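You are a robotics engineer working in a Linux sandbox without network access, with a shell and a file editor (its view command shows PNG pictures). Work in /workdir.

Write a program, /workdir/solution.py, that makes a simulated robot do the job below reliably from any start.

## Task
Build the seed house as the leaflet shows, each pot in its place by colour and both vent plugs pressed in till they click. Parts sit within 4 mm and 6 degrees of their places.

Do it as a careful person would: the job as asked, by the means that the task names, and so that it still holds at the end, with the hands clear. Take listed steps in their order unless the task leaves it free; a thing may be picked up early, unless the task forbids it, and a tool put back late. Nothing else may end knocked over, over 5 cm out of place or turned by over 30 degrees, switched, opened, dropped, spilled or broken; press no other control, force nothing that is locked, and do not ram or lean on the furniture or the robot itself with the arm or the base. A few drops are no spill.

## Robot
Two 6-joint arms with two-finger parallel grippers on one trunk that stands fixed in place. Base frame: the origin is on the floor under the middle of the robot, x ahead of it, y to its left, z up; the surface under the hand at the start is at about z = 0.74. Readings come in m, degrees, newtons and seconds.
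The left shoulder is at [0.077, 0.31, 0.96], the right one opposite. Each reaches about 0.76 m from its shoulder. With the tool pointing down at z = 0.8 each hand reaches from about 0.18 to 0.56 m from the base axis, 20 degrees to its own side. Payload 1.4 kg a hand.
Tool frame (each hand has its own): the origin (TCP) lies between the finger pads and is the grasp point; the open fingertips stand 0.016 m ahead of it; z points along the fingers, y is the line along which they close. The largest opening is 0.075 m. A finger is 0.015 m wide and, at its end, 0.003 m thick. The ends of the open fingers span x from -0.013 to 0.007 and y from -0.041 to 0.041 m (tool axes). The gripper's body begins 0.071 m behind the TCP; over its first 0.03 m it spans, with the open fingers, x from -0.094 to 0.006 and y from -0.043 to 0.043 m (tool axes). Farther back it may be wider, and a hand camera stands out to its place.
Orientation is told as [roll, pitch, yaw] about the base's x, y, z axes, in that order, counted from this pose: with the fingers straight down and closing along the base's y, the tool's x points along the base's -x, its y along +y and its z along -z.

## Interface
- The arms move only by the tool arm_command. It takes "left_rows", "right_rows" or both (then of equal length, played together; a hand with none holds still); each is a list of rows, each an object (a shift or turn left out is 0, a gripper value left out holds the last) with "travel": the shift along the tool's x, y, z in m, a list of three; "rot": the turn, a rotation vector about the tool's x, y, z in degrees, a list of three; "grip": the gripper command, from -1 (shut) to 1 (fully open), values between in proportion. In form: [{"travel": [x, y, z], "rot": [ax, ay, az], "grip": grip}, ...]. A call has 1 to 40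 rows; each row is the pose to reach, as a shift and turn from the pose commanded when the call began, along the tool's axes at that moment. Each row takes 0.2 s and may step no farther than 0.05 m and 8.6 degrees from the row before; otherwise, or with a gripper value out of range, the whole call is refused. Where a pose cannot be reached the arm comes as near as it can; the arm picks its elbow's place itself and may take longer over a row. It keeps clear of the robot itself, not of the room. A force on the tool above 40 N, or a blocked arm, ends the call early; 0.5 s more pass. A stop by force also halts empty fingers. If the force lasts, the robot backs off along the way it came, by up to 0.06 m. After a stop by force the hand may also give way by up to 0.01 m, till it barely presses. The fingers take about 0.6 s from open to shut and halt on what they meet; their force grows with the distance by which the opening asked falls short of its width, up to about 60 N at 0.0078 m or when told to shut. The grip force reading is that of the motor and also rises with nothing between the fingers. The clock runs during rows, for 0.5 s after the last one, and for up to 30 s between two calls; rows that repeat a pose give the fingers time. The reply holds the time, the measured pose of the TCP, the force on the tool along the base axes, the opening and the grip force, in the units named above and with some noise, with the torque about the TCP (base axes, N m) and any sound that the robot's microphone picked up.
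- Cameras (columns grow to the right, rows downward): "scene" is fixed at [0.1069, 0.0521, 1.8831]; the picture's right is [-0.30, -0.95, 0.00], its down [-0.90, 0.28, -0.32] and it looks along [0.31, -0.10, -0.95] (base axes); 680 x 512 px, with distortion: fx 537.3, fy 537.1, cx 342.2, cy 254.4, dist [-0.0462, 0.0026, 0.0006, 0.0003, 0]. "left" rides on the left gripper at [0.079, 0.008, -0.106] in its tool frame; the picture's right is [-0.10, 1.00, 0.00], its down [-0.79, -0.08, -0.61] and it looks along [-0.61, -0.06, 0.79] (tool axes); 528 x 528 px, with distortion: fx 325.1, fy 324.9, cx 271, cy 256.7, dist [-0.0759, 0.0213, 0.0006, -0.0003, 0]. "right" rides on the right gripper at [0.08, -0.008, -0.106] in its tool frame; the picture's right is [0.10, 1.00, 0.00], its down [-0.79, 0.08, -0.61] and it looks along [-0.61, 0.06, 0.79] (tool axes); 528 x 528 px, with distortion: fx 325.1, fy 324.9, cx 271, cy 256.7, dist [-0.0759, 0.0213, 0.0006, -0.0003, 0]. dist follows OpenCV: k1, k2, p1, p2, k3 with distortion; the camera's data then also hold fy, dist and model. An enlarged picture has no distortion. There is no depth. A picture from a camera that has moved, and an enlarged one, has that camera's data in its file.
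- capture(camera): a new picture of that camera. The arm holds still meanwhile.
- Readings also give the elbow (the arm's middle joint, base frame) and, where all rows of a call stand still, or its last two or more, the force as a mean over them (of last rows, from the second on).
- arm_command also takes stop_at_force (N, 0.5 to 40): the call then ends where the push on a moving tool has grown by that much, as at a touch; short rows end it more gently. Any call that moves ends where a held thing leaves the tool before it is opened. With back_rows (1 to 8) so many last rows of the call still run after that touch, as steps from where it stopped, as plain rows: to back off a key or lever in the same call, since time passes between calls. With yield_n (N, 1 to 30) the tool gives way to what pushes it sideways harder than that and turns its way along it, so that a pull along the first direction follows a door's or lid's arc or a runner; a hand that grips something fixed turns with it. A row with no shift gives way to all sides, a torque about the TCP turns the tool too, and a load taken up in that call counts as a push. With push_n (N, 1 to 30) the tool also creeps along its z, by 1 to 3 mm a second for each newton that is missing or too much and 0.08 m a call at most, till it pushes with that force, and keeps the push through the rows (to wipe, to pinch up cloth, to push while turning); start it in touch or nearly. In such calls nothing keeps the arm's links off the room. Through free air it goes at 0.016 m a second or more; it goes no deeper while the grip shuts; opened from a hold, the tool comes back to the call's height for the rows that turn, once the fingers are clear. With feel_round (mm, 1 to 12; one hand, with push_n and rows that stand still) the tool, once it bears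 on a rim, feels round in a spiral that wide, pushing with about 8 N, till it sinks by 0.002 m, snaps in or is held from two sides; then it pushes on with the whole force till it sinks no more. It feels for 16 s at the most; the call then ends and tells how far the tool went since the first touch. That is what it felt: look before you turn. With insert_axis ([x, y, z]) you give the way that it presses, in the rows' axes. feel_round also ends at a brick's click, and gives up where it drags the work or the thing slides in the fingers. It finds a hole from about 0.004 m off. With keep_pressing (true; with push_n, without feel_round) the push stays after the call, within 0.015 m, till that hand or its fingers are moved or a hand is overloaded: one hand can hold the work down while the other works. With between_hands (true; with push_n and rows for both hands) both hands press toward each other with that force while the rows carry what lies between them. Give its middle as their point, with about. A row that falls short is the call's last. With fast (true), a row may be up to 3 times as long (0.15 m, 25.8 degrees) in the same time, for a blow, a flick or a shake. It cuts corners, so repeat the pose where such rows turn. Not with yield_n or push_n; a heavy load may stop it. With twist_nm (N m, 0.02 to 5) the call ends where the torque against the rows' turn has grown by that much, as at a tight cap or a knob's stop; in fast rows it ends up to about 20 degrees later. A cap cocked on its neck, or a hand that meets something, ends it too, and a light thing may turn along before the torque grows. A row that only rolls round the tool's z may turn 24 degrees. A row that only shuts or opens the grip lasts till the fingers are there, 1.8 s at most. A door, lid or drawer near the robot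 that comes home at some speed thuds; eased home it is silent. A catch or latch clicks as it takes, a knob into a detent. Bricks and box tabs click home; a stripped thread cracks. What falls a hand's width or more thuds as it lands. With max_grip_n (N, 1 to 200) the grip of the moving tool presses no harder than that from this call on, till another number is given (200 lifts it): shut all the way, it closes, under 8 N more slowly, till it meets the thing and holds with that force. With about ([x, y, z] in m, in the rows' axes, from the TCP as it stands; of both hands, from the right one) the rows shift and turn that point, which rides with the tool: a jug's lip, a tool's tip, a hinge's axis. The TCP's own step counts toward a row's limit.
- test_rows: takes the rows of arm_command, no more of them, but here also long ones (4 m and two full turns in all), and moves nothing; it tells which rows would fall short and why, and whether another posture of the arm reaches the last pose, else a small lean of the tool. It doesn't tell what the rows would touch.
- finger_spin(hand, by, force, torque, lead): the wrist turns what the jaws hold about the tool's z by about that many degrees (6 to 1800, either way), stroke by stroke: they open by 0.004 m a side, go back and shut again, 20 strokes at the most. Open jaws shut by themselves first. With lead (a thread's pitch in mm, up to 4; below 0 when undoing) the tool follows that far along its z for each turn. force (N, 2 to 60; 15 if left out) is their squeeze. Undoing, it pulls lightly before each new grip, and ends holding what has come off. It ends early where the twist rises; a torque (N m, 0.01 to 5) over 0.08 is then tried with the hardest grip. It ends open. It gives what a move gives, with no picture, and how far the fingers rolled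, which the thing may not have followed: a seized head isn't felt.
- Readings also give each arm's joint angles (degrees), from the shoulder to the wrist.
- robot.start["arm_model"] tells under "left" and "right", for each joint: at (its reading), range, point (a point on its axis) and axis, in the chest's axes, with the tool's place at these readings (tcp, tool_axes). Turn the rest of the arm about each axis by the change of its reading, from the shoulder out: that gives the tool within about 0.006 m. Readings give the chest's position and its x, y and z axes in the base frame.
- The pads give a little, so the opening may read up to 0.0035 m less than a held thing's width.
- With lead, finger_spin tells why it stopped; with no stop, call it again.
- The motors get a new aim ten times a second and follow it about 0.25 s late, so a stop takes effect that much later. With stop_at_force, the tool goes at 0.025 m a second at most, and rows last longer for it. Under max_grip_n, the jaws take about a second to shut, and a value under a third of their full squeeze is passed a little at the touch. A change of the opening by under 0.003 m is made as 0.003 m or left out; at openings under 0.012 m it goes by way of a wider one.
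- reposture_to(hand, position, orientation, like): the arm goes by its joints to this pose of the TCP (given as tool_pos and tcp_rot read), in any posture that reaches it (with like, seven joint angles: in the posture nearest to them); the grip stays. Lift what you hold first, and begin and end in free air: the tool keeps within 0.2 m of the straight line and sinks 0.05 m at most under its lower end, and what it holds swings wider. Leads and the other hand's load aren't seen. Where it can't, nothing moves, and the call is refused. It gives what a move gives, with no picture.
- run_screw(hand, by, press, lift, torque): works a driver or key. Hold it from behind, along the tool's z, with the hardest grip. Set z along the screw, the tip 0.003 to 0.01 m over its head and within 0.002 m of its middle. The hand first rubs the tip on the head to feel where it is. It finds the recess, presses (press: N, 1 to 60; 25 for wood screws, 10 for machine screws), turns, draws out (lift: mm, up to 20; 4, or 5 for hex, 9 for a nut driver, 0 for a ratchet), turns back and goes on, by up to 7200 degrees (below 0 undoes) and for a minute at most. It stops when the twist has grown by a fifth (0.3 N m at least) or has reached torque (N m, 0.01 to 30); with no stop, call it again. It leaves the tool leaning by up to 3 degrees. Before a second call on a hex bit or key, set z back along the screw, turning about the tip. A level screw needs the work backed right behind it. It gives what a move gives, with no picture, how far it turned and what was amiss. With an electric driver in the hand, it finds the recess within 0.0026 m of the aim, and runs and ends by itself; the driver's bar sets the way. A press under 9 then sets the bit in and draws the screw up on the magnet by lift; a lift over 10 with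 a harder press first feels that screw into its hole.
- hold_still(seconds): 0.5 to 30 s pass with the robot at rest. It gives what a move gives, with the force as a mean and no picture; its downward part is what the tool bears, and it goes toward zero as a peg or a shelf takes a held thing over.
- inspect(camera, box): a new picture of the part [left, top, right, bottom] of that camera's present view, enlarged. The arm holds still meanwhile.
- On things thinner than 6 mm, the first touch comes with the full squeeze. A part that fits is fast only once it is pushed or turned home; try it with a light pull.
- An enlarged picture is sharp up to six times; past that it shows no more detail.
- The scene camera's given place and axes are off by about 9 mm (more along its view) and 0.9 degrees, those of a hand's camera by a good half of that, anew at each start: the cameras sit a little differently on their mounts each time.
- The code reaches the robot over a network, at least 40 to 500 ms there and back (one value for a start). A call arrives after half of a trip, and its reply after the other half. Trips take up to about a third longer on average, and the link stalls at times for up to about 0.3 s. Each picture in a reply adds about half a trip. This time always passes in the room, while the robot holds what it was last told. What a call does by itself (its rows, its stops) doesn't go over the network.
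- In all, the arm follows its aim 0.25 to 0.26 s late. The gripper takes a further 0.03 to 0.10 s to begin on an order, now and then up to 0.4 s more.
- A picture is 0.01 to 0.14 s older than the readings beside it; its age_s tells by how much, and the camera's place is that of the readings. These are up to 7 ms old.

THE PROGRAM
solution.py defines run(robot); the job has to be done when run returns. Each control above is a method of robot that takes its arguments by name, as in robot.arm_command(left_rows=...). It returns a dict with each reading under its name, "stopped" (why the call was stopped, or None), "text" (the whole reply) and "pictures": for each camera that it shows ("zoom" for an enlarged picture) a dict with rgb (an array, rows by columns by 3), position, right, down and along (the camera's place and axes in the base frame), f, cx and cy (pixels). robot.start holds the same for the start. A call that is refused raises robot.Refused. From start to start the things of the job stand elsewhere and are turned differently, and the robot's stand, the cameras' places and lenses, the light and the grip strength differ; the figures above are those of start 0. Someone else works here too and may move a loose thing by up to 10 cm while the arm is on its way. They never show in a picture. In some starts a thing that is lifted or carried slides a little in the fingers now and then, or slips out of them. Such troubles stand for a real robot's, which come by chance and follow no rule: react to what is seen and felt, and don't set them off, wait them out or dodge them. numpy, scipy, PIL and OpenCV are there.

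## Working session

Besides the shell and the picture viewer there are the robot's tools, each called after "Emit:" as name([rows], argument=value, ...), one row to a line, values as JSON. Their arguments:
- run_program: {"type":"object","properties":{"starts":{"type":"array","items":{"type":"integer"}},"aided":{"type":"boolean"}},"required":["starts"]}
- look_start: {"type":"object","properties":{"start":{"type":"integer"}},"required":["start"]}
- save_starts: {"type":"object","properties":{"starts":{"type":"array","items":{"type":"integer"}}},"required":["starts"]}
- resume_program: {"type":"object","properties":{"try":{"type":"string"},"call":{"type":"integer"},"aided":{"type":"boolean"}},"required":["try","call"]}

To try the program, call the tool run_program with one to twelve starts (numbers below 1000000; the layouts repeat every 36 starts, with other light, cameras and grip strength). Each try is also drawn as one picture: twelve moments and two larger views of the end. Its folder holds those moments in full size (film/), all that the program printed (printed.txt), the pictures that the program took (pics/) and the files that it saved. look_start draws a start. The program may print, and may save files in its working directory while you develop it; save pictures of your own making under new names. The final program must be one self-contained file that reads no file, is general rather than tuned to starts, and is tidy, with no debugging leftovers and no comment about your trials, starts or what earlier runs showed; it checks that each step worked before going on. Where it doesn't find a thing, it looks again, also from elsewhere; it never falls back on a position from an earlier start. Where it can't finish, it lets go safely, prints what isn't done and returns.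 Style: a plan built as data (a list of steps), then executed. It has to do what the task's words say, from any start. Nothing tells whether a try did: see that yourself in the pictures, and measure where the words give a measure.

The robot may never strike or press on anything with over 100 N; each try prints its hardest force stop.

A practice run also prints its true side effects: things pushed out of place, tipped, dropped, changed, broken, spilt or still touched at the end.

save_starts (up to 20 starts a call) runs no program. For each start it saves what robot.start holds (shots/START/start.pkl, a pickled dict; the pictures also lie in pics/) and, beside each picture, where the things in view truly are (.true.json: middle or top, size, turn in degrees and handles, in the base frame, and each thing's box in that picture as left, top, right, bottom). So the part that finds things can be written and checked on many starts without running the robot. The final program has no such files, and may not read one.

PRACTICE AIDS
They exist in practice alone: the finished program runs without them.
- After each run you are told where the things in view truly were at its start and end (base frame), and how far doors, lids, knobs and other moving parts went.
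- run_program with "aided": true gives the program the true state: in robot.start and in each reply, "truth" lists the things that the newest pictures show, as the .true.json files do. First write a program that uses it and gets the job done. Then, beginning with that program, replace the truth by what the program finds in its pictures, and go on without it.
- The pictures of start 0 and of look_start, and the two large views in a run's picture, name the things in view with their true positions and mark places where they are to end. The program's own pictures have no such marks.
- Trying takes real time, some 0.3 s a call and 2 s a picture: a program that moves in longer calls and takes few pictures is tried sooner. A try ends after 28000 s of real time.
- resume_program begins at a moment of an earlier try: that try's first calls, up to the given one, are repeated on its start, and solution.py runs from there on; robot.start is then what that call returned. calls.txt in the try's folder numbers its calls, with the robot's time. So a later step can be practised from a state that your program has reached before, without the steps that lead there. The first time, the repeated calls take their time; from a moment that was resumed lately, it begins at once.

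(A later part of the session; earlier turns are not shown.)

Emit:
run_program(starts=[87,61,48,79,83,101,103,66,94,91,92,68])

```text
start 87: the program ran to its end; ended at 1061 s after 650 calls; force stops 0; side effects: none; picture: runs/039_start87/film.png
truly, at the start (base frame, m): seed house base middle [0.536, 0.06, 0.754], turned -5.0 degrees; seedling pot middle [0.401, 0.215, 0.763], turned -71.0 degrees; seedling pot middle [0.638, 0.223, 0.763], turned -67.0 degrees; seedling pot middle [0.393, 0.309, 0.763], turned -14.0 degrees; seedling pot middle [0.61, 0.305, 0.763], turned 57.0 degrees; seedling pot middle [0.504, 0.302, 0.763], turned 96.0 degrees; seedling pot middle [0.495, 0.23, 0.763], turned 173.0 degrees; corner post middle [0.522, -0.361, 0.808], turned -96.0 degrees; corner post middle [0.574, -0.367, 0.808], turned -96.0 degrees; corner post middle [0.47, -0.355, 0.808], turned -96.0 degrees; corner post middle [0.419, -0.349, 0.808], turned -96.0 degrees; long pane middle [0.473, -0.232, 0.796], turned 19.0 degrees; long pane middle [0.461, -0.198, 0.796], turned 19.0 degrees; short pane middle [0.449, -0.164, 0.796], turned 19.0 degrees; short pane middle [0.438, -0.13, 0.796], turned 19.0 degrees; seed house roof middle [0.585, 0.515, 0.758], turned -52.0 degrees
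truly, at the end (base frame, m): seed house base middle [0.462, 0.024, 0.754], turned 10.0 degrees; seedling pot middle [0.392, 0.046, 0.773], turned -106.0 degrees; seedling pot middle [0.529, 0.005, 0.773], turned -102.0 degrees; seedling pot middle [0.518, 0.068, 0.773], turned -19.0 degrees; seedling pot middle [0.467, -0.007, 0.773], turned 62.0 degrees; seedling pot middle [0.455, 0.057, 0.773], turned -161.0 degrees; corner post middle [0.345, 0.08, 0.808], turned 10.0 degrees; corner post middle [0.371, -0.067, 0.808], turned -80.0 degrees; corner post middle [0.552, 0.118, 0.808], turned -80.0 degrees; corner post middle [0.578, -0.03, 0.808], turned -80.0 degrees; long pane middle [0.475, -0.049, 0.818], turned 10.0 degrees; long pane middle [0.449, 0.099, 0.818], turned 10.0 degrees; short pane middle [0.565, 0.043, 0.818], turned -80.0 degrees; seed house roof middle [0.463, 0.025, 0.881], turned -170.0 degrees; vent plug middle [0.53, 0.037, 0.883], turned 63.0 degrees; vent plug middle [0.396, 0.013, 0.882], turned 131.0 degrees
press the plugs till they click: the plug has not clicked
press the plugs till they click: the plug has not clicked
press the plugs till they click: the plug has not clicked
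press the plugs till they click: the plug has not clicked
press the plugs till they click: the plug has not clicked
press the plugs till they click: the plug has not clicked
press the plugs till they click: the plug has not clicked
press the plugs till they click: the plug has not clicked
Not done: press the plugs till they click; take the hands away

start 61: the program ran to its end; ended at 1177 s after 675 calls; force stops 0; side effects: none; picture: runs/039_start61/film.png
truly, at the start (base frame, m): seed house base middle [0.37, 0.107, 0.754], turned -179.0 degrees; seedling pot middle [0.276, 0.383, 0.763], turned 105.0 degrees; seedling pot middle [0.388, 0.274, 0.763], turned -26.0 degrees; seedling pot middle [0.195, 0.287, 0.763], turned -175.0 degrees; seedling pot middle [0.436, 0.356, 0.763], turned 31.0 degrees; seedling pot middle [0.358, 0.4, 0.763], turned 75.0 degrees; seedling pot middle [0.28, 0.252, 0.763], turned 173.0 degrees; corner post middle [0.439, -0.263, 0.808], turned -74.0 degrees; corner post middle [0.489, -0.249, 0.808], turned -74.0 degrees; corner post middle [0.389, -0.277, 0.808], turned -74.0 degrees; corner post middle [0.339, -0.291, 0.808], turned -74.0 degrees; long pane middle [0.478, -0.167, 0.796], turned 3.0 degrees; long pane middle [0.476, -0.131, 0.796], turned 3.0 degrees; short pane middle [0.474, -0.095, 0.796], turned 3.0 degrees; short pane middle [0.472, -0.059, 0.796], turned 3.0 degrees; seed house roof middle [0.373, 0.595, 0.758], turned -147.0 degrees
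truly, at the end (base frame, m): seed house base middle [0.37, 0.107, 0.754], turned -179.0 degrees; seedling pot middle [0.434, 0.076, 0.773], turned -14.0 degrees; seedling pot middle [0.37, 0.075, 0.773], turned -10.0 degrees; seedling pot middle [0.433, 0.14, 0.773], turned -98.0 degrees; seedling pot middle [0.306, 0.073, 0.773], turned 78.0 degrees; seedling pot middle [0.369, 0.138, 0.773], turned 30.0 degrees; seedling pot middle [0.305, 0.137, 0.773], turned -96.0 degrees; corner post middle [0.267, 0.029, 0.808], turned 1.0 degrees; corner post middle [0.477, 0.033, 0.809], turned 1.0 degrees; corner post middle [0.264, 0.179, 0.809], turned 91.0 degrees; corner post middle [0.474, 0.183, 0.808], turned 1.0 degrees; long pane middle [0.371, 0.031, 0.818], turned 1.0 degrees; long pane middle [0.369, 0.181, 0.818], turned 1.0 degrees; short pane middle [0.265, 0.103, 0.818], turned 91.0 degrees; short pane middle [0.475, 0.108, 0.818], turned -89.0 degrees; seed house roof middle [0.37, 0.105, 0.881], turned -179.0 degrees
set the back row of pots: the blue pot is not where it was
The seed house is built.

start 48: the program ran to its end; ended at 958 s after 551 calls; force stops 0; side effects: none; picture: runs/039_start48/film.png
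truly, at the start (base frame, m): seed house base middle [0.358, 0.001, 0.754], turned -90.0 degrees; seedling pot middle [0.207, 0.155, 0.763], turned 63.0 degrees; seedling pot middle [0.371, 0.18, 0.763], turned -43.0 degrees; seedling pot middle [0.185, 0.26, 0.763], turned -68.0 degrees; seedling pot middle [0.371, 0.256, 0.763], turned 51.0 degrees; seedling pot middle [0.257, 0.255, 0.763], turned 89.0 degrees; seedling pot middle [0.292, 0.18, 0.763], turned 156.0 degrees; corner post middle [0.42, -0.386, 0.808], turned -56.0 degrees; corner post middle [0.463, -0.357, 0.808], turned -56.0 degrees; corner post middle [0.377, -0.415, 0.808], turned -56.0 degrees; corner post middle [0.334, -0.444, 0.808], turned -56.0 degrees; long pane middle [0.355, -0.281, 0.796], turned 0.0 degrees; long pane middle [0.355, -0.245, 0.796], turned 0.0 degrees; short pane middle [0.355, -0.209, 0.796], turned 0.0 degrees; short pane middle [0.355, -0.173, 0.796], turned 0.0 degrees; seed house roof middle [0.261, 0.432, 0.758], turned 86.0 degrees
truly, at the end (base frame, m): seed house base middle [0.358, 0.001, 0.754], turned -90.0 degrees; seedling pot middle [0.327, 0.002, 0.773], turned -57.0 degrees; seedling pot middle [0.327, -0.062, 0.773], turned -163.0 degrees; seedling pot middle [0.327, 0.066, 0.773], turned 143.0 degrees; seedling pot middle [0.391, -0.061, 0.773], turned -9.0 degrees; seedling pot middle [0.39, 0.066, 0.773], turned 119.0 degrees; seedling pot middle [0.39, 0.002, 0.773], turned 65.0 degrees; corner post middle [0.284, -0.104, 0.808], turned 0.0 degrees; corner post middle [0.435, -0.104, 0.808], turned -90.0 degrees; corner post middle [0.284, 0.106, 0.808], turned 0.0 degrees; corner post middle [0.434, 0.107, 0.808], turned 0.0 degrees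; long pane middle [0.434, 0.001, 0.818], turned 90.0 degrees; short pane middle [0.359, -0.103, 0.818], turned 0.0 degrees; short pane middle [0.359, 0.107, 0.818], turned 0.0 degrees; seed house roof middle [0.358, 0.001, 0.881], turned -90.0 degrees; vent plug middle [0.359, -0.067, 0.882], turned -129.0 degrees
put the roof on: the base is not where it was
The seed house is built.

start 79: the program ran to its end; ended at 1279 s after 808 calls; force stops 0; side effects: none; picture: runs/039_start79/film.png
truly, at the start (base frame, m): seed house base middle [0.431, -0.055, 0.754], turned -94.0 degrees; seedling pot middle [0.281, -0.023, 0.763], turned -51.0 degrees; seedling pot middle [0.426, 0.122, 0.763], turned -54.0 degrees; seedling pot middle [0.221, 0.137, 0.763], turned 135.0 degrees; seedling pot middle [0.4, 0.238, 0.763], turned 42.0 degrees; seedling pot middle [0.322, 0.219, 0.763], turned 4.0 degrees; seedling pot middle [0.305, 0.146, 0.763], turned 115.0 degrees; corner post middle [0.394, -0.433, 0.808], turned -73.0 degrees; corner post middle [0.444, -0.418, 0.808], turned -73.0 degrees; corner post middle [0.344, -0.449, 0.808], turned -73.0 degrees; corner post middle [0.295, -0.464, 0.808], turned -73.0 degrees; long pane middle [0.45, -0.342, 0.796], turned 3.0 degrees; long pane middle [0.448, -0.306, 0.796], turned 3.0 degrees; short pane middle [0.446, -0.27, 0.796], turned 3.0 degrees; short pane middle [0.444, -0.234, 0.796], turned 3.0 degrees; seed house roof middle [0.374, 0.447, 0.758], turned 70.0 degrees
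truly, at the end (base frame, m): seed house base middle [0.431, -0.055, 0.754], turned -94.0 degrees; seedling pot middle [0.395, -0.117, 0.773], turned -73.0 degrees; seedling pot middle [0.404, 0.011, 0.773], turned 41.0 degrees; seedling pot middle [0.459, -0.121, 0.773], turned -7.0 degrees; seedling pot middle [0.399, -0.052, 0.773], turned -62.0 degrees; seedling pot middle [0.463, -0.058, 0.773], turned 126.0 degrees; corner post middle [0.5, -0.165, 0.808], turned -94.0 degrees; corner post middle [0.35, -0.155, 0.808], turned -94.0 degrees; corner post middle [0.365, 0.055, 0.808], turned -4.0 degrees; corner post middle [0.515, 0.044, 0.808], turned -94.0 degrees; long pane middle [0.357, -0.049, 0.818], turned 86.0 degrees; long pane middle [0.507, -0.06, 0.818], turned 86.0 degrees; short pane middle [0.424, -0.16, 0.818], turned -4.0 degrees; seed house roof middle [0.432, -0.054, 0.881], turned -94.0 degrees; vent plug middle [0.428, -0.122, 0.882], turned -44.0 degrees; vent plug middle [0.437, 0.014, 0.882], turned -45.0 degrees
set the front row of pots: the blue pot is not where it was
The seed house is built.

start 83: the program ran to its end; ended at 1198 s after 539 calls; force stops 0; side effects: none; picture: runs/039_start83/film.png
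truly, at the start (base frame, m): seed house base middle [0.502, 0.098, 0.754], turned -88.0 degrees; seedling pot middle [0.331, 0.083, 0.763], turned 139.0 degrees; seedling pot middle [0.539, 0.28, 0.763], turned -33.0 degrees; seedling pot middle [0.306, 0.311, 0.763], turned 76.0 degrees; seedling pot middle [0.521, 0.356, 0.763], turned 51.0 degrees; seedling pot middle [0.39, 0.371, 0.763], turned 64.0 degrees; seedling pot middle [0.407, 0.28, 0.763], turned 151.0 degrees; corner post middle [0.442, -0.276, 0.808], turned -97.0 degrees; corner post middle [0.494, -0.282, 0.808], turned -97.0 degrees; corner post middle [0.391, -0.27, 0.808], turned -97.0 degrees; corner post middle [0.339, -0.264, 0.808], turned -97.0 degrees; long pane middle [0.453, -0.195, 0.796], turned -3.0 degrees; long pane middle [0.455, -0.159, 0.796], turned -3.0 degrees; short pane middle [0.457, -0.123, 0.796], turned -3.0 degrees; short pane middle [0.458, -0.087, 0.796], turned -3.0 degrees; seed house roof middle [0.531, 0.536, 0.758], turned -8.0 degrees
truly, at the end (base frame, m): seed house base middle [0.365, 0.098, 0.754], turned -90.0 degrees; seedling pot middle [0.333, 0.099, 0.773], turned 49.0 degrees; seedling pot middle [0.333, 0.035, 0.773], turned -93.0 degrees; seedling pot middle [0.397, 0.034, 0.773], turned 16.0 degrees; seedling pot middle [0.333, 0.163, 0.773], turned -10.0 degrees; seedling pot middle [0.396, 0.162, 0.773], turned 34.0 degrees; seedling pot middle [0.397, 0.099, 0.773], turned 91.0 degrees; corner post middle [0.441, 0.203, 0.808], turned 0.0 degrees; corner post middle [0.291, -0.008, 0.808], turned 0.0 degrees; corner post middle [0.442, -0.007, 0.808], turned -90.0 degrees; corner post middle [0.291, 0.202, 0.808], turned 0.0 degrees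; long pane middle [0.291, 0.097, 0.818], turned 90.0 degrees; long pane middle [0.441, 0.097, 0.818], turned 90.0 degrees; short pane middle [0.367, -0.008, 0.818], turned 0.0 degrees; short pane middle [0.365, 0.203, 0.818], turned 0.0 degrees; seed house roof middle [0.366, 0.097, 0.881], turned -90.0 degrees
The seed house is built.

start 101: the program ran to its end; ended at 891 s after 532 calls; force stops 0; side effects: none; picture: runs/039_start101/film.png
truly, at the start (base frame, m): seed house base middle [0.388, 0.013, 0.754], turned -1.0 degrees; seedling pot middle [0.219, 0.148, 0.763], turned -88.0 degrees; seedling pot middle [0.481, 0.173, 0.763], turned -72.0 degrees; seedling pot middle [0.228, 0.219, 0.763], turned -47.0 degrees; seedling pot middle [0.465, 0.279, 0.763], turned 102.0 degrees; seedling pot middle [0.409, 0.185, 0.763], turned 103.0 degrees; seedling pot middle [0.305, 0.184, 0.763], turned 97.0 degrees; corner post middle [0.362, -0.324, 0.808], turned -90.0 degrees; corner post middle [0.414, -0.324, 0.808], turned -90.0 degrees; corner post middle [0.31, -0.324, 0.808], turned -90.0 degrees; corner post middle [0.258, -0.323, 0.808], turned -94.0 degrees; long pane middle [0.397, -0.237, 0.796], turned 6.0 degrees; long pane middle [0.394, -0.202, 0.796], turned 6.0 degrees; short pane middle [0.39, -0.166, 0.796], turned 6.0 degrees; short pane middle [0.387, -0.13, 0.796], turned 6.0 degrees; seed house roof middle [0.381, 0.458, 0.758], turned 81.0 degrees
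truly, at the end (base frame, m): seed house base middle [0.388, 0.013, 0.754], turned -1.0 degrees; seedling pot middle [0.388, 0.044, 0.773], turned 90.0 degrees; seedling pot middle [0.323, 0.047, 0.773], turned 17.0 degrees; seedling pot middle [0.453, 0.044, 0.773], turned -20.0 degrees; seedling pot middle [0.323, -0.017, 0.773], turned 101.0 degrees; seedling pot middle [0.451, -0.018, 0.773], turned 73.0 degrees; seedling pot middle [0.387, -0.017, 0.773], turned 111.0 degrees; corner post middle [0.491, -0.063, 0.808], turned -91.0 degrees; corner post middle [0.494, 0.087, 0.808], turned -91.0 degrees; corner post middle [0.284, 0.091, 0.808], turned -1.0 degrees; corner post middle [0.281, -0.06, 0.808], turned -91.0 degrees; long pane middle [0.39, 0.088, 0.818], turned -1.0 degrees; long pane middle [0.387, -0.062, 0.818], turned -1.0 degrees; short pane middle [0.493, 0.011, 0.818], turned 89.0 degrees; seed house roof middle [0.389, 0.014, 0.881], turned -1.0 degrees; vent plug middle [0.457, 0.013, 0.882], turned -161.0 degrees
put the roof on: the left arm fell short: stopped in row 7 (left hand): the held thing left the tool; the commanded pose is now the measured one
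The seed house is built.

start 103: the program ran to its end; ended at 1007 s after 578 calls; force stops 0; side effects: none; picture: runs/039_start103/film.png
truly, at the start (base frame, m): seed house base middle [0.403, -0.061, 0.754], turned -179.0 degrees; seedling pot middle [0.213, -0.083, 0.763], turned -25.0 degrees; seedling pot middle [0.372, 0.117, 0.763], turned -26.0 degrees; seedling pot middle [0.222, 0.203, 0.763], turned -38.0 degrees; seedling pot middle [0.376, 0.214, 0.763], turned 30.0 degrees; seedling pot middle [0.297, 0.183, 0.763], turned 95.0 degrees; seedling pot middle [0.204, 0.101, 0.763], turned -26.0 degrees; corner post middle [0.308, -0.444, 0.808], turned -103.0 degrees; corner post middle [0.359, -0.456, 0.808], turned -103.0 degrees; corner post middle [0.257, -0.432, 0.808], turned -103.0 degrees; corner post middle [0.207, -0.42, 0.808], turned -103.0 degrees; long pane middle [0.476, -0.342, 0.796], turned -3.0 degrees; long pane middle [0.478, -0.306, 0.796], turned -3.0 degrees; short pane middle [0.48, -0.27, 0.796], turned -3.0 degrees; short pane middle [0.482, -0.234, 0.796], turned -3.0 degrees; seed house roof middle [0.351, 0.407, 0.758], turned -140.0 degrees
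truly, at the end (base frame, m): seed house base middle [0.403, -0.061, 0.754], turned -179.0 degrees; seedling pot middle [0.402, -0.031, 0.773], turned 66.0 degrees; seedling pot middle [0.403, -0.094, 0.773], turned -70.0 degrees; seedling pot middle [0.467, -0.028, 0.773], turned 68.0 degrees; seedling pot middle [0.467, -0.093, 0.773], turned 51.0 degrees; seedling pot middle [0.338, -0.033, 0.773], turned 126.0 degrees; corner post middle [0.507, 0.016, 0.808], turned 1.0 degrees; corner post middle [0.51, -0.134, 0.808], turned -89.0 degrees; corner post middle [0.297, 0.011, 0.808], turned 1.0 degrees; corner post middle [0.3, -0.139, 0.808], turned -89.0 degrees; long pane middle [0.402, 0.013, 0.818], turned 1.0 degrees; long pane middle [0.406, -0.137, 0.818], turned 1.0 degrees; short pane middle [0.298, -0.065, 0.818], turned 91.0 degrees; short pane middle [0.508, -0.059, 0.818], turned 91.0 degrees; seed house roof middle [0.404, -0.061, 0.881], turned -179.0 degrees; vent plug middle [0.472, -0.059, 0.882], turned 34.0 degrees
The seed house is built.

start 66: the program ran to its end; ended at 969 s after 492 calls; force stops 0; side effects: none; picture: runs/039_start66/film.png
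truly, at the start (base frame, m): seed house base middle [0.421, -0.001, 0.754], turned -93.0 degrees; seedling pot middle [0.243, 0.11, 0.763], turned -132.0 degrees; seedling pot middle [0.426, 0.177, 0.763], turned -49.0 degrees; seedling pot middle [0.223, 0.261, 0.763], turned -150.0 degrees; seedling pot middle [0.416, 0.256, 0.763], turned 55.0 degrees; seedling pot middle [0.337, 0.271, 0.763], turned 92.0 degrees; seedling pot middle [0.321, 0.177, 0.763], turned 5.0 degrees; corner post middle [0.404, -0.385, 0.808], turned -90.0 degrees; corner post middle [0.456, -0.385, 0.808], turned -90.0 degrees; corner post middle [0.352, -0.385, 0.808], turned -90.0 degrees; corner post middle [0.3, -0.385, 0.808], turned -90.0 degrees; long pane middle [0.408, -0.295, 0.796], turned -7.0 degrees; long pane middle [0.413, -0.259, 0.796], turned -7.0 degrees; short pane middle [0.417, -0.223, 0.796], turned -7.0 degrees; short pane middle [0.422, -0.188, 0.796], turned -7.0 degrees; seed house roof middle [0.369, 0.416, 0.758], turned 8.0 degrees
truly, at the end (base frame, m): seed house base middle [0.366, -0.001, 0.754], turned -98.0 degrees; seedling pot middle [0.334, 0.004, 0.773], turned 115.0 degrees; seedling pot middle [0.397, -0.005, 0.773], turned -87.0 degrees; seedling pot middle [0.342, 0.067, 0.773], turned -98.0 degrees; seedling pot middle [0.388, -0.068, 0.773], turned -13.0 degrees; seedling pot middle [0.406, 0.058, 0.773], turned 84.0 degrees; seedling pot middle [0.325, -0.059, 0.773], turned -64.0 degrees; corner post middle [0.426, -0.116, 0.808], turned -98.0 degrees; corner post middle [0.278, -0.095, 0.808], turned -8.0 degrees; corner post middle [0.456, 0.092, 0.808], turned -8.0 degrees; corner post middle [0.307, 0.113, 0.808], turned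 -8.0 degrees; long pane middle [0.441, -0.012, 0.818], turned 82.0 degrees; short pane middle [0.352, -0.106, 0.818], turned -8.0 degrees; seed house roof middle [0.366, 0.0, 0.881], turned -98.0 degrees; vent plug middle [0.356, -0.068, 0.882], turned -33.0 degrees; vent plug middle [0.376, 0.067, 0.882], turned -172.0 degrees
The seed house is built.

start 94: the program ran to its end; ended at 1024 s after 578 calls; force stops 0; side effects: none; picture: runs/039_start94/film.png
truly, at the start (base frame, m): seed house base middle [0.464, 0.088, 0.754], turned -176.0 degrees; seedling pot middle [0.274, 0.198, 0.763], turned -107.0 degrees; seedling pot middle [0.505, 0.236, 0.763], turned -90.0 degrees; seedling pot middle [0.278, 0.355, 0.763], turned -30.0 degrees; seedling pot middle [0.47, 0.36, 0.763], turned 25.0 degrees; seedling pot middle [0.38, 0.38, 0.763], turned 105.0 degrees; seedling pot middle [0.346, 0.288, 0.763], turned 177.0 degrees; corner post middle [0.495, -0.301, 0.808], turned -99.0 degrees; corner post middle [0.547, -0.309, 0.808], turned -99.0 degrees; corner post middle [0.444, -0.293, 0.808], turned -99.0 degrees; corner post middle [0.393, -0.285, 0.808], turned -99.0 degrees; long pane middle [0.442, -0.2, 0.796], turned -1.0 degrees; long pane middle [0.442, -0.164, 0.796], turned -1.0 degrees; short pane middle [0.443, -0.128, 0.796], turned -1.0 degrees; short pane middle [0.444, -0.092, 0.796], turned -1.0 degrees; seed house roof middle [0.532, 0.571, 0.758], turned 135.0 degrees
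truly, at the end (base frame, m): seed house base middle [0.371, 0.067, 0.754], turned -159.0 degrees; seedling pot middle [0.359, 0.097, 0.773], turned 122.0 degrees; seedling pot middle [0.3, 0.075, 0.773], turned 171.0 degrees; seedling pot middle [0.419, 0.119, 0.773], turned -114.0 degrees; seedling pot middle [0.322, 0.014, 0.773], turned 16.0 degrees; seedling pot middle [0.442, 0.06, 0.773], turned 20.0 degrees; seedling pot middle [0.382, 0.036, 0.773], turned -178.0 degrees; corner post middle [0.3, -0.042, 0.808], turned -69.0 degrees; corner post middle [0.497, 0.033, 0.808], turned -70.0 degrees; corner post middle [0.444, 0.173, 0.808], turned -70.0 degrees; long pane middle [0.398, -0.004, 0.818], turned 21.0 degrees; short pane middle [0.47, 0.102, 0.818], turned -69.0 degrees; seed house roof middle [0.373, 0.066, 0.881], turned 20.0 degrees; vent plug middle [0.309, 0.043, 0.882], turned 63.0 degrees; vent plug middle [0.436, 0.09, 0.882], turned -154.0 degrees; post holder middle [0.469, -0.297, 0.753], turned -99.0 degrees
set the front row of pots: the blue pot is not where it was
The seed house is built.

start 91: the program ran to its end; ended at 1320 s after 725 calls; force stops 5, the hardest at 43 N; side effects: none; picture: runs/039_start91/film.png
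truly, at the start (base frame, m): seed house base middle [0.445, 0.155, 0.754], turned 9.0 degrees; seedling pot middle [0.263, 0.257, 0.763], turned 171.0 degrees; seedling pot middle [0.491, 0.311, 0.763], turned -180.0 degrees; seedling pot middle [0.27, 0.449, 0.763], turned -152.0 degrees; seedling pot middle [0.426, 0.385, 0.763], turned 53.0 degrees; seedling pot middle [0.344, 0.42, 0.763], turned 173.0 degrees; seedling pot middle [0.343, 0.336, 0.763], turned 131.0 degrees; corner post middle [0.518, -0.254, 0.808], turned -79.0 degrees; corner post middle [0.569, -0.245, 0.808], turned -79.0 degrees; corner post middle [0.467, -0.264, 0.808], turned -79.0 degrees; corner post middle [0.416, -0.274, 0.808], turned -79.0 degrees; long pane middle [0.383, -0.119, 0.796], turned 17.0 degrees; long pane middle [0.372, -0.084, 0.796], turned 17.0 degrees; short pane middle [0.362, -0.05, 0.796], turned 17.0 degrees; short pane middle [0.351, -0.016, 0.796], turned 17.0 degrees; seed house roof middle [0.505, 0.637, 0.758], turned 118.0 degrees
truly, at the end (base frame, m): seed house base middle [0.34, 0.143, 0.754], turned 0.0 degrees; seedling pot middle [0.275, 0.176, 0.773], turned 170.0 degrees; seedling pot middle [0.403, 0.112, 0.773], turned 135.0 degrees; seedling pot middle [0.275, 0.113, 0.773], turned 87.0 degrees; seedling pot middle [0.403, 0.175, 0.773], turned 23.0 degrees; seedling pot middle [0.339, 0.112, 0.773], turned 100.0 degrees; seedling pot middle [0.339, 0.175, 0.773], turned 116.0 degrees; corner post middle [0.445, 0.068, 0.808], turned -90.0 degrees; corner post middle [0.235, 0.068, 0.808], turned 0.0 degrees; corner post middle [0.235, 0.218, 0.809], turned 0.0 degrees; corner post middle [0.445, 0.218, 0.808], turned 0.0 degrees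; long pane middle [0.34, 0.069, 0.818], turned 0.0 degrees; long pane middle [0.341, 0.219, 0.818], turned 0.0 degrees; short pane middle [0.445, 0.144, 0.818], turned -90.0 degrees; short pane middle [0.235, 0.144, 0.818], turned -90.0 degrees; seed house roof middle [0.341, 0.144, 0.881], turned 0.0 degrees
slide the long panes in: the right arm fell short: out of reach
press the plugs till they click: the left arm fell short: stopped in row 2 (left hand): the force on the tool passed its limit at 41 N (the readings are from after the stop); the commanded pose is now the measured one
press the plugs till they click: the left arm fell short: stopped in row 2 (left hand): the force on the tool passed its limit at 40 N (the readings are from after the stop); the commanded pose is now the measured one
press the plugs till they click: the left arm fell short: stopped in row 2 (left hand): the force on the tool passed its limit at 42 N (the readings are from after the stop); the commanded pose is now the measured one
press the plugs till they click: the plug has not clicked
press the plugs till they click: the left arm fell short: stopped in row 2 (left hand): the force on the tool passed its limit at 43 N (the readings are from after the stop); the commanded pose is now the measured one
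press the plugs till they click: the plug has not clicked
press the plugs till they click: the plug has not clicked
press the plugs till they click: the left arm fell short: stopped in row 2 (left hand): the force on the tool passed its limit at 40 N (the readings are from after the stop); the commanded pose is now the measured one
Not done: press the plugs till they click; take the hands away

start 92: the program ran to its end; ended at 1312 s after 937 calls; force stops 0; side effects: none; picture: runs/039_start92/film.png
truly, at the start (base frame, m): seed house base middle [0.457, 0.088, 0.754], turned -2.0 degrees; seedling pot middle [0.36, 0.361, 0.763], turned -155.0 degrees; seedling pot middle [0.466, 0.253, 0.763], turned -12.0 degrees; seedling pot middle [0.299, 0.275, 0.763], turned -142.0 degrees; seedling pot middle [0.469, 0.378, 0.763], turned 28.0 degrees; seedling pot middle [0.376, 0.446, 0.763], turned -113.0 degrees; seedling pot middle [0.388, 0.265, 0.763], turned 149.0 degrees; corner post middle [0.567, -0.32, 0.808], turned -115.0 degrees; corner post middle [0.614, -0.342, 0.808], turned -115.0 degrees; corner post middle [0.52, -0.298, 0.808], turned -115.0 degrees; corner post middle [0.473, -0.276, 0.808], turned -115.0 degrees; long pane middle [0.44, -0.182, 0.796], turned -6.0 degrees; long pane middle [0.445, -0.146, 0.796], turned -6.0 degrees; short pane middle [0.449, -0.11, 0.796], turned -6.0 degrees; short pane middle [0.453, -0.075, 0.796], turned -6.0 degrees; seed house roof middle [0.588, 0.6, 0.758], turned 147.0 degrees
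truly, at the end (base frame, m): seed house base middle [0.371, 0.061, 0.754], turned 19.0 degrees; seedling pot middle [0.38, 0.032, 0.773], turned 164.0 degrees; seedling pot middle [0.442, 0.052, 0.773], turned -38.0 degrees; seedling pot middle [0.419, 0.113, 0.773], turned -153.0 degrees; seedling pot middle [0.32, 0.012, 0.773], turned -88.0 degrees; seedling pot middle [0.359, 0.092, 0.773], turned 138.0 degrees; corner post middle [0.495, 0.025, 0.808], turned -71.0 degrees; corner post middle [0.296, -0.044, 0.808], turned 19.0 degrees; corner post middle [0.247, 0.098, 0.808], turned -71.0 degrees; corner post middle [0.445, 0.167, 0.808], turned -71.0 degrees; long pane middle [0.346, 0.133, 0.818], turned 19.0 degrees; long pane middle [0.396, -0.009, 0.818], turned 19.0 degrees; short pane middle [0.271, 0.028, 0.818], turned 109.0 degrees; short pane middle [0.47, 0.096, 0.818], turned -71.0 degrees; seed house roof middle [0.37, 0.062, 0.881], turned 19.0 degrees; vent plug middle [0.306, 0.039, 0.882], turned 100.0 degrees
put the roof on: the roof does not go in
The seed house is built.

start 68: the program ran to its end; ended at 961 s after 523 calls; force stops 0; side effects: none; picture: runs/039_start68/film.png
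truly, at the start (base frame, m): seed house base middle [0.459, 0.096, 0.754], turned -89.0 degrees; seedling pot middle [0.245, 0.235, 0.763], turned 30.0 degrees; seedling pot middle [0.49, 0.273, 0.763], turned -41.0 degrees; seedling pot middle [0.299, 0.361, 0.763], turned -156.0 degrees; seedling pot middle [0.47, 0.368, 0.763], turned 53.0 degrees; seedling pot middle [0.392, 0.35, 0.763], turned 94.0 degrees; seedling pot middle [0.362, 0.272, 0.763], turned 160.0 degrees; corner post middle [0.541, -0.294, 0.808], turned -104.0 degrees; corner post middle [0.592, -0.306, 0.808], turned -104.0 degrees; corner post middle [0.491, -0.281, 0.808], turned -104.0 degrees; corner post middle [0.44, -0.269, 0.808], turned -104.0 degrees; long pane middle [0.532, -0.187, 0.796], turned 17.0 degrees; long pane middle [0.522, -0.153, 0.796], turned 17.0 degrees; short pane middle [0.511, -0.118, 0.796], turned 17.0 degrees; short pane middle [0.501, -0.084, 0.796], turned 17.0 degrees; seed house roof middle [0.416, 0.56, 0.758], turned 142.0 degrees
truly, at the end (base frame, m): seed house base middle [0.318, -0.022, 0.754], turned -89.0 degrees; seedling pot middle [0.286, -0.021, 0.773], turned -29.0 degrees; seedling pot middle [0.288, -0.086, 0.773], turned -175.0 degrees; seedling pot middle [0.285, 0.042, 0.773], turned 175.0 degrees; seedling pot middle [0.35, -0.085, 0.773], turned -20.0 degrees; seedling pot middle [0.349, 0.043, 0.773], turned 34.0 degrees; seedling pot middle [0.35, -0.02, 0.773], turned 56.0 degrees; corner post middle [0.395, -0.126, 0.808], turned -89.0 degrees; corner post middle [0.245, -0.128, 0.808], turned -89.0 degrees; corner post middle [0.392, 0.084, 0.808], turned 1.0 degrees; long pane middle [0.394, -0.021, 0.818], turned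 91.0 degrees; short pane middle [0.321, -0.127, 0.818], turned 1.0 degrees; seed house roof middle [0.319, -0.021, 0.881], turned 91.0 degrees; vent plug middle [0.32, -0.089, 0.882], turned -69.0 degrees; vent plug middle [0.318, 0.047, 0.882], turned -141.0 degrees; post holder middle [0.514, -0.287, 0.753], turned -104.0 degrees
The seed house is built.
```

```bash
cd /workdir; for s in 87 91; do echo == $s; sed -n '/STEP set the plugs/,$p' runs/039_start$s/trace.txt | grep -v STATE | cut -c1-200 | head -90; done
```

```text
== 87
 501 STEP set the plugs in the vents cpu 99
 501 TAKE plug left cost 0.50 lean 50 [0.71 0.15] -> [0.53 0.04 0.87]
 505       fit plug 0.8 199 [ 1.3 -7.5  0.5  0.  -0.3 -0. ] #252
 508       fit plug 0.81 197 [ 0.2 -0.6  0.4  0.  -0.1 -0. ] #253
 510   closed 0.0203 off [-0.9  0.2 -1.6 -0.1  0.2 -0.1]
 513       fit plug 0.89 151 [-0.7  0.5 -0.   0.4 -0.2 -0. ] #254
 516       fit plug 0.83 155 [-0.1  0.   0.   0.   0.  -0. ] #255
 516       fit roof 0.68 152 [ 0.9  1.8  0.  -0.5  0.  -0.2] #256
 516    obs [-2.1 -3.4 16.6  0.7  0.8 -0. ] new [-0.1  0.   0. ] miss [-4.6 -3.   0. ] 
 522       fit plug 0.82 153 [ 0. -0. -0. -0.  0. -0.] #257
 522       fit roof 0.52 146 [ 1.3  1.6  0.1 -0.2  0.   0.3] #258
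 522    obs [ 2.1 -0.5  7.9 -0.1 -0.5  0.4] new [ 0. -0. -0.] miss [ 0.9 -0.4  0. ] 
 523    dip [-5.1, 3.0, 2.6]
 525       fit plug 0.77 151 [ 0.1 -0.   0.  -0.  -0.   0. ] #259
 525       fit roof 0.79 90 [ 3.6  0.1 -0.8 -0.3 -0.2  0.2] #260
 525    obs [-1.2 -0.4 -3.9  0.   0.9  0.5] new [ 0.1 -0.   0. ] miss [-0.6 -0.5  0. ] IN
 526    home True [ 0.1 -1.4  2.1 -0.   0.   0. ]
 526   let go [-0.9, -0.7, 4.7] [ 0.4  1.1  1.1 -1.2 -0.6  0.6]
 530       fit roof 0.74 137 [ 3.3  0.7  0.3 -0.2  0.1  0.1] #261
 530       fit plug 0.66 198 [-0.5 -0.7  1.6  0.  -0.3  0. ] #262
 530   SEATED plug [-0.5 -0.7  1.6  0.  -0.3  0. ]
 530 TAKE plug left cost 0.50 lean 50 [0.71 0.31] -> [0.39 0.01 0.87]
 533       fit plug 0.71 198 [ 0.4 -4.8  0.8  0.3 -0.3 -0. ] #263
 535   closed 0.0203 off [ 0.1  0.  -2.   0.1  0.2 -0.2]
 538       fit plug 0.83 151 [-0.4  0.2  0.1  0.1  0.1  0. ] #264
 541       fit plug 0.83 151 [-0.   0.1 -0.   0.  -0.1 -0. ] #265
 541       fit roof 0.78 241 [ 0.5  0.3  0.5 -0.5  0.1  0.1] #266
 541    obs [-1.9 -1.4 14.6  0.5  0.8  0.1] new [-0.   0.1 -0. ] miss [-4.6 -1.   0. ] 
 545       fit plug 0.81 151 [-0.1  0.   0.  -0.1  0.1 -0. ] #267
 545       fit roof 0.72 241 [ 0.6  0.5  1.2 -0.5  0.1  0.1] #268
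 545    obs [ 1.1 -0.8  7.2  0.3 -0.5  0.3] new [-0.1  0.   0. ] miss [-0.3 -0.6  0. ] 
 546    dip [-2.8, 3.3, 1.3]
 548       fit plug 0.79 151 [ 0.1  0.  -0.   0.  -0.   0. ] #269
 548       fit roof 0.88 194 [ 0.5  0.1  0.6 -0.5  0.1  0. ] #270
 548    obs [ 0.2 -0.3 -4.5  0.6  0.9  0.4] new [ 0.1  0.  -0. ] miss [ 1.1 -0.4  0. ] IN
 549    home True [ 1.7 -0.6  1.9  0.2 -0.6  0.2]
 549   let go [1.7, -2.7, 2.0] [ 0.5  0.1  0.7 -0.3 -1.   0.5]
 553       fit roof 0.9 283 [ 0.8  1.2  1.2 -0.5  0.1  0.2] #271
 553       fit plug 0.74 197 [ 0.5 -0.2  1.2  0.1  0.   0. ] #272
 553   SEATED plug [ 0.5 -0.2  1.2  0.1  0.   0. ]
 553 STEP press the plugs till they click cpu 110
 557       fit plug 0.68 178 [ 0.3  0.8  0.5  0.1  0.1 -0. ] #273
 566   ! arm_command None ['heard: snap']
 568   CLICK
 572       fit plug 0.66 174 [ 3.2  1.4  1.  -0.   0.   0. ] #274
 577   TROUBLE the plug has not clicked
 582       fit plug 0.64 179 [ 3.8  2.5  1.1  0.1  0.  -0. ] #275
 587   TROUBLE the plug has not clicked
 592       fit plug 0.61 176 [3.8 2.6 1.  0.1 0.  0. ] #276
 597   TROUBLE the plug has not clicked
 602       fit plug 0.68 171 [ 3.5  1.6  1.   0.  -0.   0. ] #277
 607   TROUBLE the plug has not clicked
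 612       fit plug 0.62 181 [ 3.3  2.6  1.   0.  -0.   0. ] #278
 617   TROUBLE the plug has not clicked
 622       fit plug 0.64 175 [ 3.9  1.9  1.1  0.  -0.  -0. ] #279
 628   TROUBLE the plug has not clicked
 633       fit plug 0.6 174 [ 3.7  2.4  0.9  0.1 -0.   0. ] #280
 639   TROUBLE the plug has not clicked
 644       fit plug 0.63 177 [ 3.6  1.9  0.8  0.   0.1 -0. ] #281
 649   TROUBLE the plug has not clicked
 650 END cpu 117
== 91
 517 STEP set the plugs in the vents cpu 118
 517 TAKE plug left cost 0.24 lean 5 [0.54 0.43] -> [0.4  0.14 0.87]
 521       fit plug 0.72 207 [-0.3  0.4 -1.4  0.4  0.2 -0. ] #282
 523   closed 0.0208 off [ 1.4  1.4  1.8  0.2 -0.2  0.2]
 526       fit plug 0.77 124 [ 0.5  1.1  1.4 -0.6 -0.7  0. ] #283
 529       fit plug 0.84 122 [ 0.  -0.  -0.1  0.1 -0.1 -0. ] #284
 529       fit roof 0.74 172 [ 0.8  1.9 -0.2 -0.1  0.   0.2] #285
 529    obs [ 3.3 -3.2 14.  -0.2  0.5 -0.5] new [ 0.  -0.  -0.1] miss [ 1.2 -5.4 -0. ] 
 534       fit plug 0.79 122 [-0.  0.  0.  0. -0.  0.] #286
 534       fit roof 0.75 165 [ 1.8  2.1 -0.5  0.2 -0.   0.5] #287
 534    obs [ 3.1  1.3  7.2  1.4 -1.3 -0.5] new [-0.  0.  0.] miss [ 2.1  0.1 -0. ] 
 537       fit plug 0.87 122 [-0.   0.  -0.   0.   0.1  0. ] #288
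 537       fit roof 0.84 164 [ 1.1  2.1  0.  -0.1  0.1  0.1] #289
 537    obs [ 2.5  2.1  6.9  1.9 -0.7 -0.3] new [-0.  0. -0.] miss [ 1.5  1.  -0. ] 
 541       fit plug 0.81 120 [-0.  -0.1 -0.   0.   0.  -0. ] #290
 541       fit roof 0.79 162 [ 1.   1.5  0.1 -0.1  0.1  0. ] #291
 541    obs [ 2.1  2.   6.7  1.9 -0.5 -0.3] new [-0.  -0.1 -0. ] miss [ 1.1  0.9 -0. ] 
 542    dip [-7.1, 4.4, 0.7]
 544       fit plug 0.77 100 [ 0.1  0.3 -0.2 -0.1  0.  -0. ] #292
 544       fit roof 0.79 141 [ 0.4  0.9 -0.8  0.2  0.  -0. ] #293
 544    obs [ 0.4  0.6 -4.9  0.3  0.6 -0.3] new [ 0.1  0.3 -0.2] miss [ 1.2  1.5 -0. ] IN
 545    home True [-1.8  1.1  3.2  0.3  0.   0. ]
 545   let go [5.3, -3.1, 2.3] [ 0.1 -0.4  0.8 -1.  -0.7 -0.5]
 549       fit roof 0.77 168 [-1.1  0.1  0.5  0.2 -0.1 -0. ] #294
 549       fit plug 0.66 206 [ 0.7  0.3  0.8 -0.2 -0.2  0. ] #295
 549   SEATED plug [ 0.7  0.3  0.8 -0.2 -0.2  0. ]
 549 TAKE plug left cost 0.22 lean 0 [0.56 0.31] -> [0.27 0.14 0.87]
 552       fit plug 0.73 208 [-1.9  2.1 -0.9  0.1  0.  -0. ] #296
 554   closed 0.0204 off [ 0.   0.   1.   0.2 -0.2  0.3]
 557       fit plug 0.82 130 [-0.8 -0.3  0.4 -0.7  0.7 -0. ] #297
 560       fit plug 0.79 130 [-0.   0.1 -0.2  0.   0.1 -0. ] #298
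 560       fit roof 0.89 237 [-1.9 -0.7  0.1  0.1  0.2 -0.2] #299
 560    obs [ 1.4  0.7 16.5 -0.3 -0.2 -0.1] new [-0.   0.1 -0.2] miss [ 0.7 -4.4 -0. ] 
 564       fit plug 0.77 130 [ 0.  0. -0.  0.  0. -0.] #300
 564       fit roof 0.86 225 [-1.7 -0.9  0.1  0.   0.1 -0.2] #301
 564    obs [ 0.5  3.   4.9  1.7 -0.3 -0.3] new [ 0.  0. -0.] miss [ 0.3  1.4 -0. ] 
 567       fit plug 0.77 130 [ 0.  -0.   0.1  0.  -0.1  0. ] #302
 567       fit roof 0.87 226 [-2.  -1.2  0.7  0.1  0.1 -0.3] #303
 567    obs [ 0.5  3.   5.   1.7 -0.3 -0.3] new [ 0.  -0.   0.1] miss [ 0.3  1.4 -0. ] 
 568   ! arm_command None ['heard: snap']
 568    dip [-3.3, 4.1, 0.7]
 570       fit plug 0.77 96 [ 0.1  0.1 -0.4 -0.2 -0.2 -0. ] #304
 570       fit roof 0.89 205 [-1.6 -2.1  0.   0.1  0.2 -0.3] #305
 570    obs [ 0.3  0.3 -7.  -0.9 -0.2 -0.3] new [ 0.1  0.1 -0.4] miss [ 0.6  2.8 -0. ] IN
 571    home True [-0.3 -2.   1.  -0.1 -0.1  0. ]
 571   let go [5.0, -2.2, 2.3] [-0.3 -0.5  0.5 -1.   0.6 -0.5]
 575       fit roof 0.91 247 [-1.2  1.5  1.  -0.2  0.1  0.3] #306
 575       fit plug 0.69 182 [ 0.2  0.2 -0.2  0.2  0.1  0. ] #307
 575   SEATED plug [ 0.2  0.2 -0.2  0.2  0.1  0. ]
 575 STEP press the plugs till they click cpu 129
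 578       fit plug 0.76 178 [ 1.8  0.2  0.4 -0.1 -0.   0. ] #308
 589   ! arm_command stopped in row 2 (left hand): the force on the tool passed its limit at 41 N (the readings are from after the stop); the commanded pose is now the measured one ['stops so far: 1, 
 590   ! reposture_to None ['stops so far: 1, the hardest at 41 N']
 590   TROUBLE the left arm fell short: stopped in row 2 (left hand): the force on the tool passed its limit at 41 N (the readings are from after the stop); the commanded pose is now the measured one
 591   ! hold_still None ['stops so far: 1, the hardest at 41 N']
 592   ! hold_still None ['stops so far: 1, the hardest at 41 N']
 593   ! arm_command None ['stops so far: 1, the hardest at 41 N']
 595       fit plug 0.71 178 [-0.6 -0.8  0.5  0.  -0.2  0. ] #309
 596   ! arm_command None ['stops so far: 1, the hardest at 41 N']
 597   ! arm_command None ['stops so far: 1, the hardest at 41 N']
 598   ! arm_command None ['stops so far: 1, the hardest at 41 N']
 599   ! arm_command None ['stops so far: 1, the hardest at 41 N']
 600   ! arm_command None ['stops so far: 1, the hardest at 41 N']
 601   ! arm_command None ['stops so far: 1, the hardest at 41 N']
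 602   ! arm_command None ['stops so far: 1, the hardest at 41 N']
 603   ! arm_command None ['stops so far: 1, the hardest at 41 N']
 604   ! arm_command None ['stops so far: 1, the hardest at 41 N']
 605   ! arm_command None ['stops so far: 1, the hardest at 41 N']
 606   ! arm_command stopped in row 2 (left hand): the force on the tool passed its limit at 40 N (the readings are from after the stop); the commanded pose is now the measured one ['stops so far: 2, 
 607   ! reposture_to None ['stops so far: 2, the hardest at 41 N']
 607   TROUBLE the left arm fell short: stopped in row 2 (left hand): the force on the tool passed its limit at 40 N (the readings are from after the stop); the commanded pose is now the measured one
 608   ! hold_still None ['stops so far: 2, the hardest at 41 N']
 609   ! hold_still None ['stops so far: 2, the hardest at 41 N']
 610   ! arm_command None ['stops so far: 2, the hardest at 41 N']
 612       fit plug 0.81 178 [ 1.6 -0.1  0.2  0.1  0.  -0. ] #310
 613   ! arm_command None ['stops so far: 2, the hardest at 41 N']
 614   ! arm_command None ['stops so far: 2, the hardest at 41 N']
 615   ! arm_command None ['stops so far: 2, the hardest at 41 N']
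 616   ! arm_command None ['stops so far: 2, the hardest at 41 N']
 617   ! arm_command None ['stops so far: 2, the hardest at 41 N']
 618   ! arm_command None ['stops so far: 2, the hardest at 41 N']
 619   ! arm_command None ['stops so far: 2, the hardest at 41 N']
 620   ! arm_command None ['stops so far: 2, the hardest at 41 N']
 621   ! arm_command None ['stops so far: 2, the hardest at 41 N']
 622   ! arm_command None ['stops so far: 2, the hardest at 41 N']
 623   ! arm_command None ['stops so far: 2, the hardest at 41 N']
 624   ! arm_command stopped in row 2 (left hand): the force on the tool passed its limit at 42 N (the readings are from after the stop); the commanded pose is now the measured one ['stops so far: 3, 
 625   ! reposture_to None ['stops so far: 3, the hardest at 42 N']
 625   TROUBLE the left arm fell short: stopped in row 2 (left hand): the force on the tool passed its limit at 42 N (the readings are from after the stop); the commanded pose is now the measured one
 626   ! hold_still None ['stops so far: 3, the hardest at 42 N']
```

```bash
cd /workdir && sed -n '/STEP put the roof/,/STEP set the plugs/p' runs/039_start101/trace.txt | grep -v STATE | cut -c1-220; cat runs/039_start101/calls.txt | sed -n '405,440p' | cut -c1-150
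```

```text
 408 STEP put the roof on cpu 95
 408 TAKE roof left cost 0.06 lean 15 [0.37 0.47] -> [0.39 0.01 0.86]
 411       fit roof 0.89 199 [-1.  -6.2  0.2  0.7 -1.2  0.5] #249
 413       fit roof 0.9 204 [-1.7 -0.6 -0.1  0.1 -0.1 -0.1] #250
 415   closed 0.0136 off [ 0.2  0.   2.4 -0.2 -0.1  0.2]
 417       fit roof 0.73 150 [ 1.1 -0.2 -0.4  0.3  0.1 -0.2] #251
 418   ! arm_command stopped in row 7 (left hand): the held thing left the tool; the commanded pose is now the measured one ['stopped in row 7 (left hand): the held thing left the tool; the commanded pose is now the meas
 419   TROUBLE the left arm fell short: stopped in row 7 (left hand): the held thing left the tool; the commanded pose is now the measured one
 420   let go [-0.6, -0.4, 0.5] [-0. -0.  0.  0.  0. -0.]
 425       fit roof 0.37 319 [21.7 -7.9  0.8 -0.1  0.   6.7] #252
 425       fit ? 0.82 364 [ 1.  -0.2  0.7 -0.1  0.   1.7] #253
 425   FOUND roof [0.445, 0.373, 0.74] 0.0
 425 TAKE roof left cost 0.09 lean 15 [0.44 0.37] -> [0.39 0.01 0.86]
 427       fit roof 0.92 202 [-2.   3.3 -1.2  0.6 -0.7 -0.1] #254
 429   closed 0.0136 off [ 1.6  0.   2.3 -0.2 -0.4  0.2]
 431       fit roof 0.82 151 [ 0.3 -0.1 -0.5  0.4 -0.  -0.2] #255
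 435       fit base 0.86 411 [ 1.7  1.3 -1.6  0.1  0.1  0.1] #256
 435       fit roof 0.95 635 [ 0.8 -0.2 -0.5 -0.  -0.2 -0.1] #257
 435    obs [-3.9  1.6 11.4  0.7  1.  -0.4] new [ 0.8 -0.2 -0.5] miss [-5.7  3.1 -0.9] 
 443       fit base 0.85 415 [ 1.7  1.5 -1.6  0.2  0.1  0. ] #258
 443       fit roof 0.95 655 [-0.2 -0.3 -0.1  0.   0.1 -0.2] #259
 443    obs [ 1.2 -0.8  5.2 -0.6 -1.2 -0.1] new [-0.2 -0.3 -0.1] miss [ 0.4 -0.2 -0.4] 
 444    dip [-1.8, 2.4, 0.3]
 446       fit base 0.84 407 [ 1.6  1.4 -1.6  0.1  0.1  0. ] #260
 446       fit roof 0.96 668 [ 0.3 -0.2  0.7 -0.2 -0.2  0. ] #261
 446    obs [-0.3  0.  -7.2  0.3 -0.2 -0.3] new [ 0.3 -0.2  0.7] miss [ 0.9 -1.  -0.6] IN
 447    home True [-0.2 -1.5  0.1 -0.1 -0.  -0.1]
 447   let go [0.0, -2.2, 4.1] [ 0.4  0.9  0.9 -0.7 -0.4 -0.4]
 450       fit base 0.8 200 [ 1.5  1.8 -1.4  0.1  0.   0. ] #262
 450       fit roof 0.91 323 [ 0.4 -0.7  0.1 -0.  -0.2 -0.2] #263
 450   SEATED roof [ 0.4 -0.7  0.1 -0.  -0.2 -0.2]
 450 STEP set the plugs in the vents cpu 102
405 690.9 s arm_command
406 692.1 s arm_command
407 694.2 s arm_command
408 694.3 s capture
409 701.7 s arm_command
410 705.9 s arm_command
411 706.0 s capture
412 708.1 s arm_command
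413 708.2 s capture
414 711.5 s arm_command
415 712.8 s arm_command
416 715.0 s arm_command
417 715.1 s capture
418 718.2 s arm_command
419 719.0 s reposture_to
420 720.0 s hold_still
421 721.6 s arm_command
422 723.8 s arm_command
423 724.9 s hold_still
424 732.6 s arm_command
425 732.7 s capture
426 741.9 s arm_command
427 742.0 s capture
428 745.3 s arm_command
429 746.7 s arm_command
430 748.8 s arm_command
431 748.9 s capture
432 755.5 s arm_command
433 761.4 s arm_command
434 761.4 s capture
435 761.5 s inspect
436 763.6 s arm_command
437 764.6 s arm_command
438 765.6 s arm_command
439 766.6 s arm_command
440 767.6 s arm_command
```

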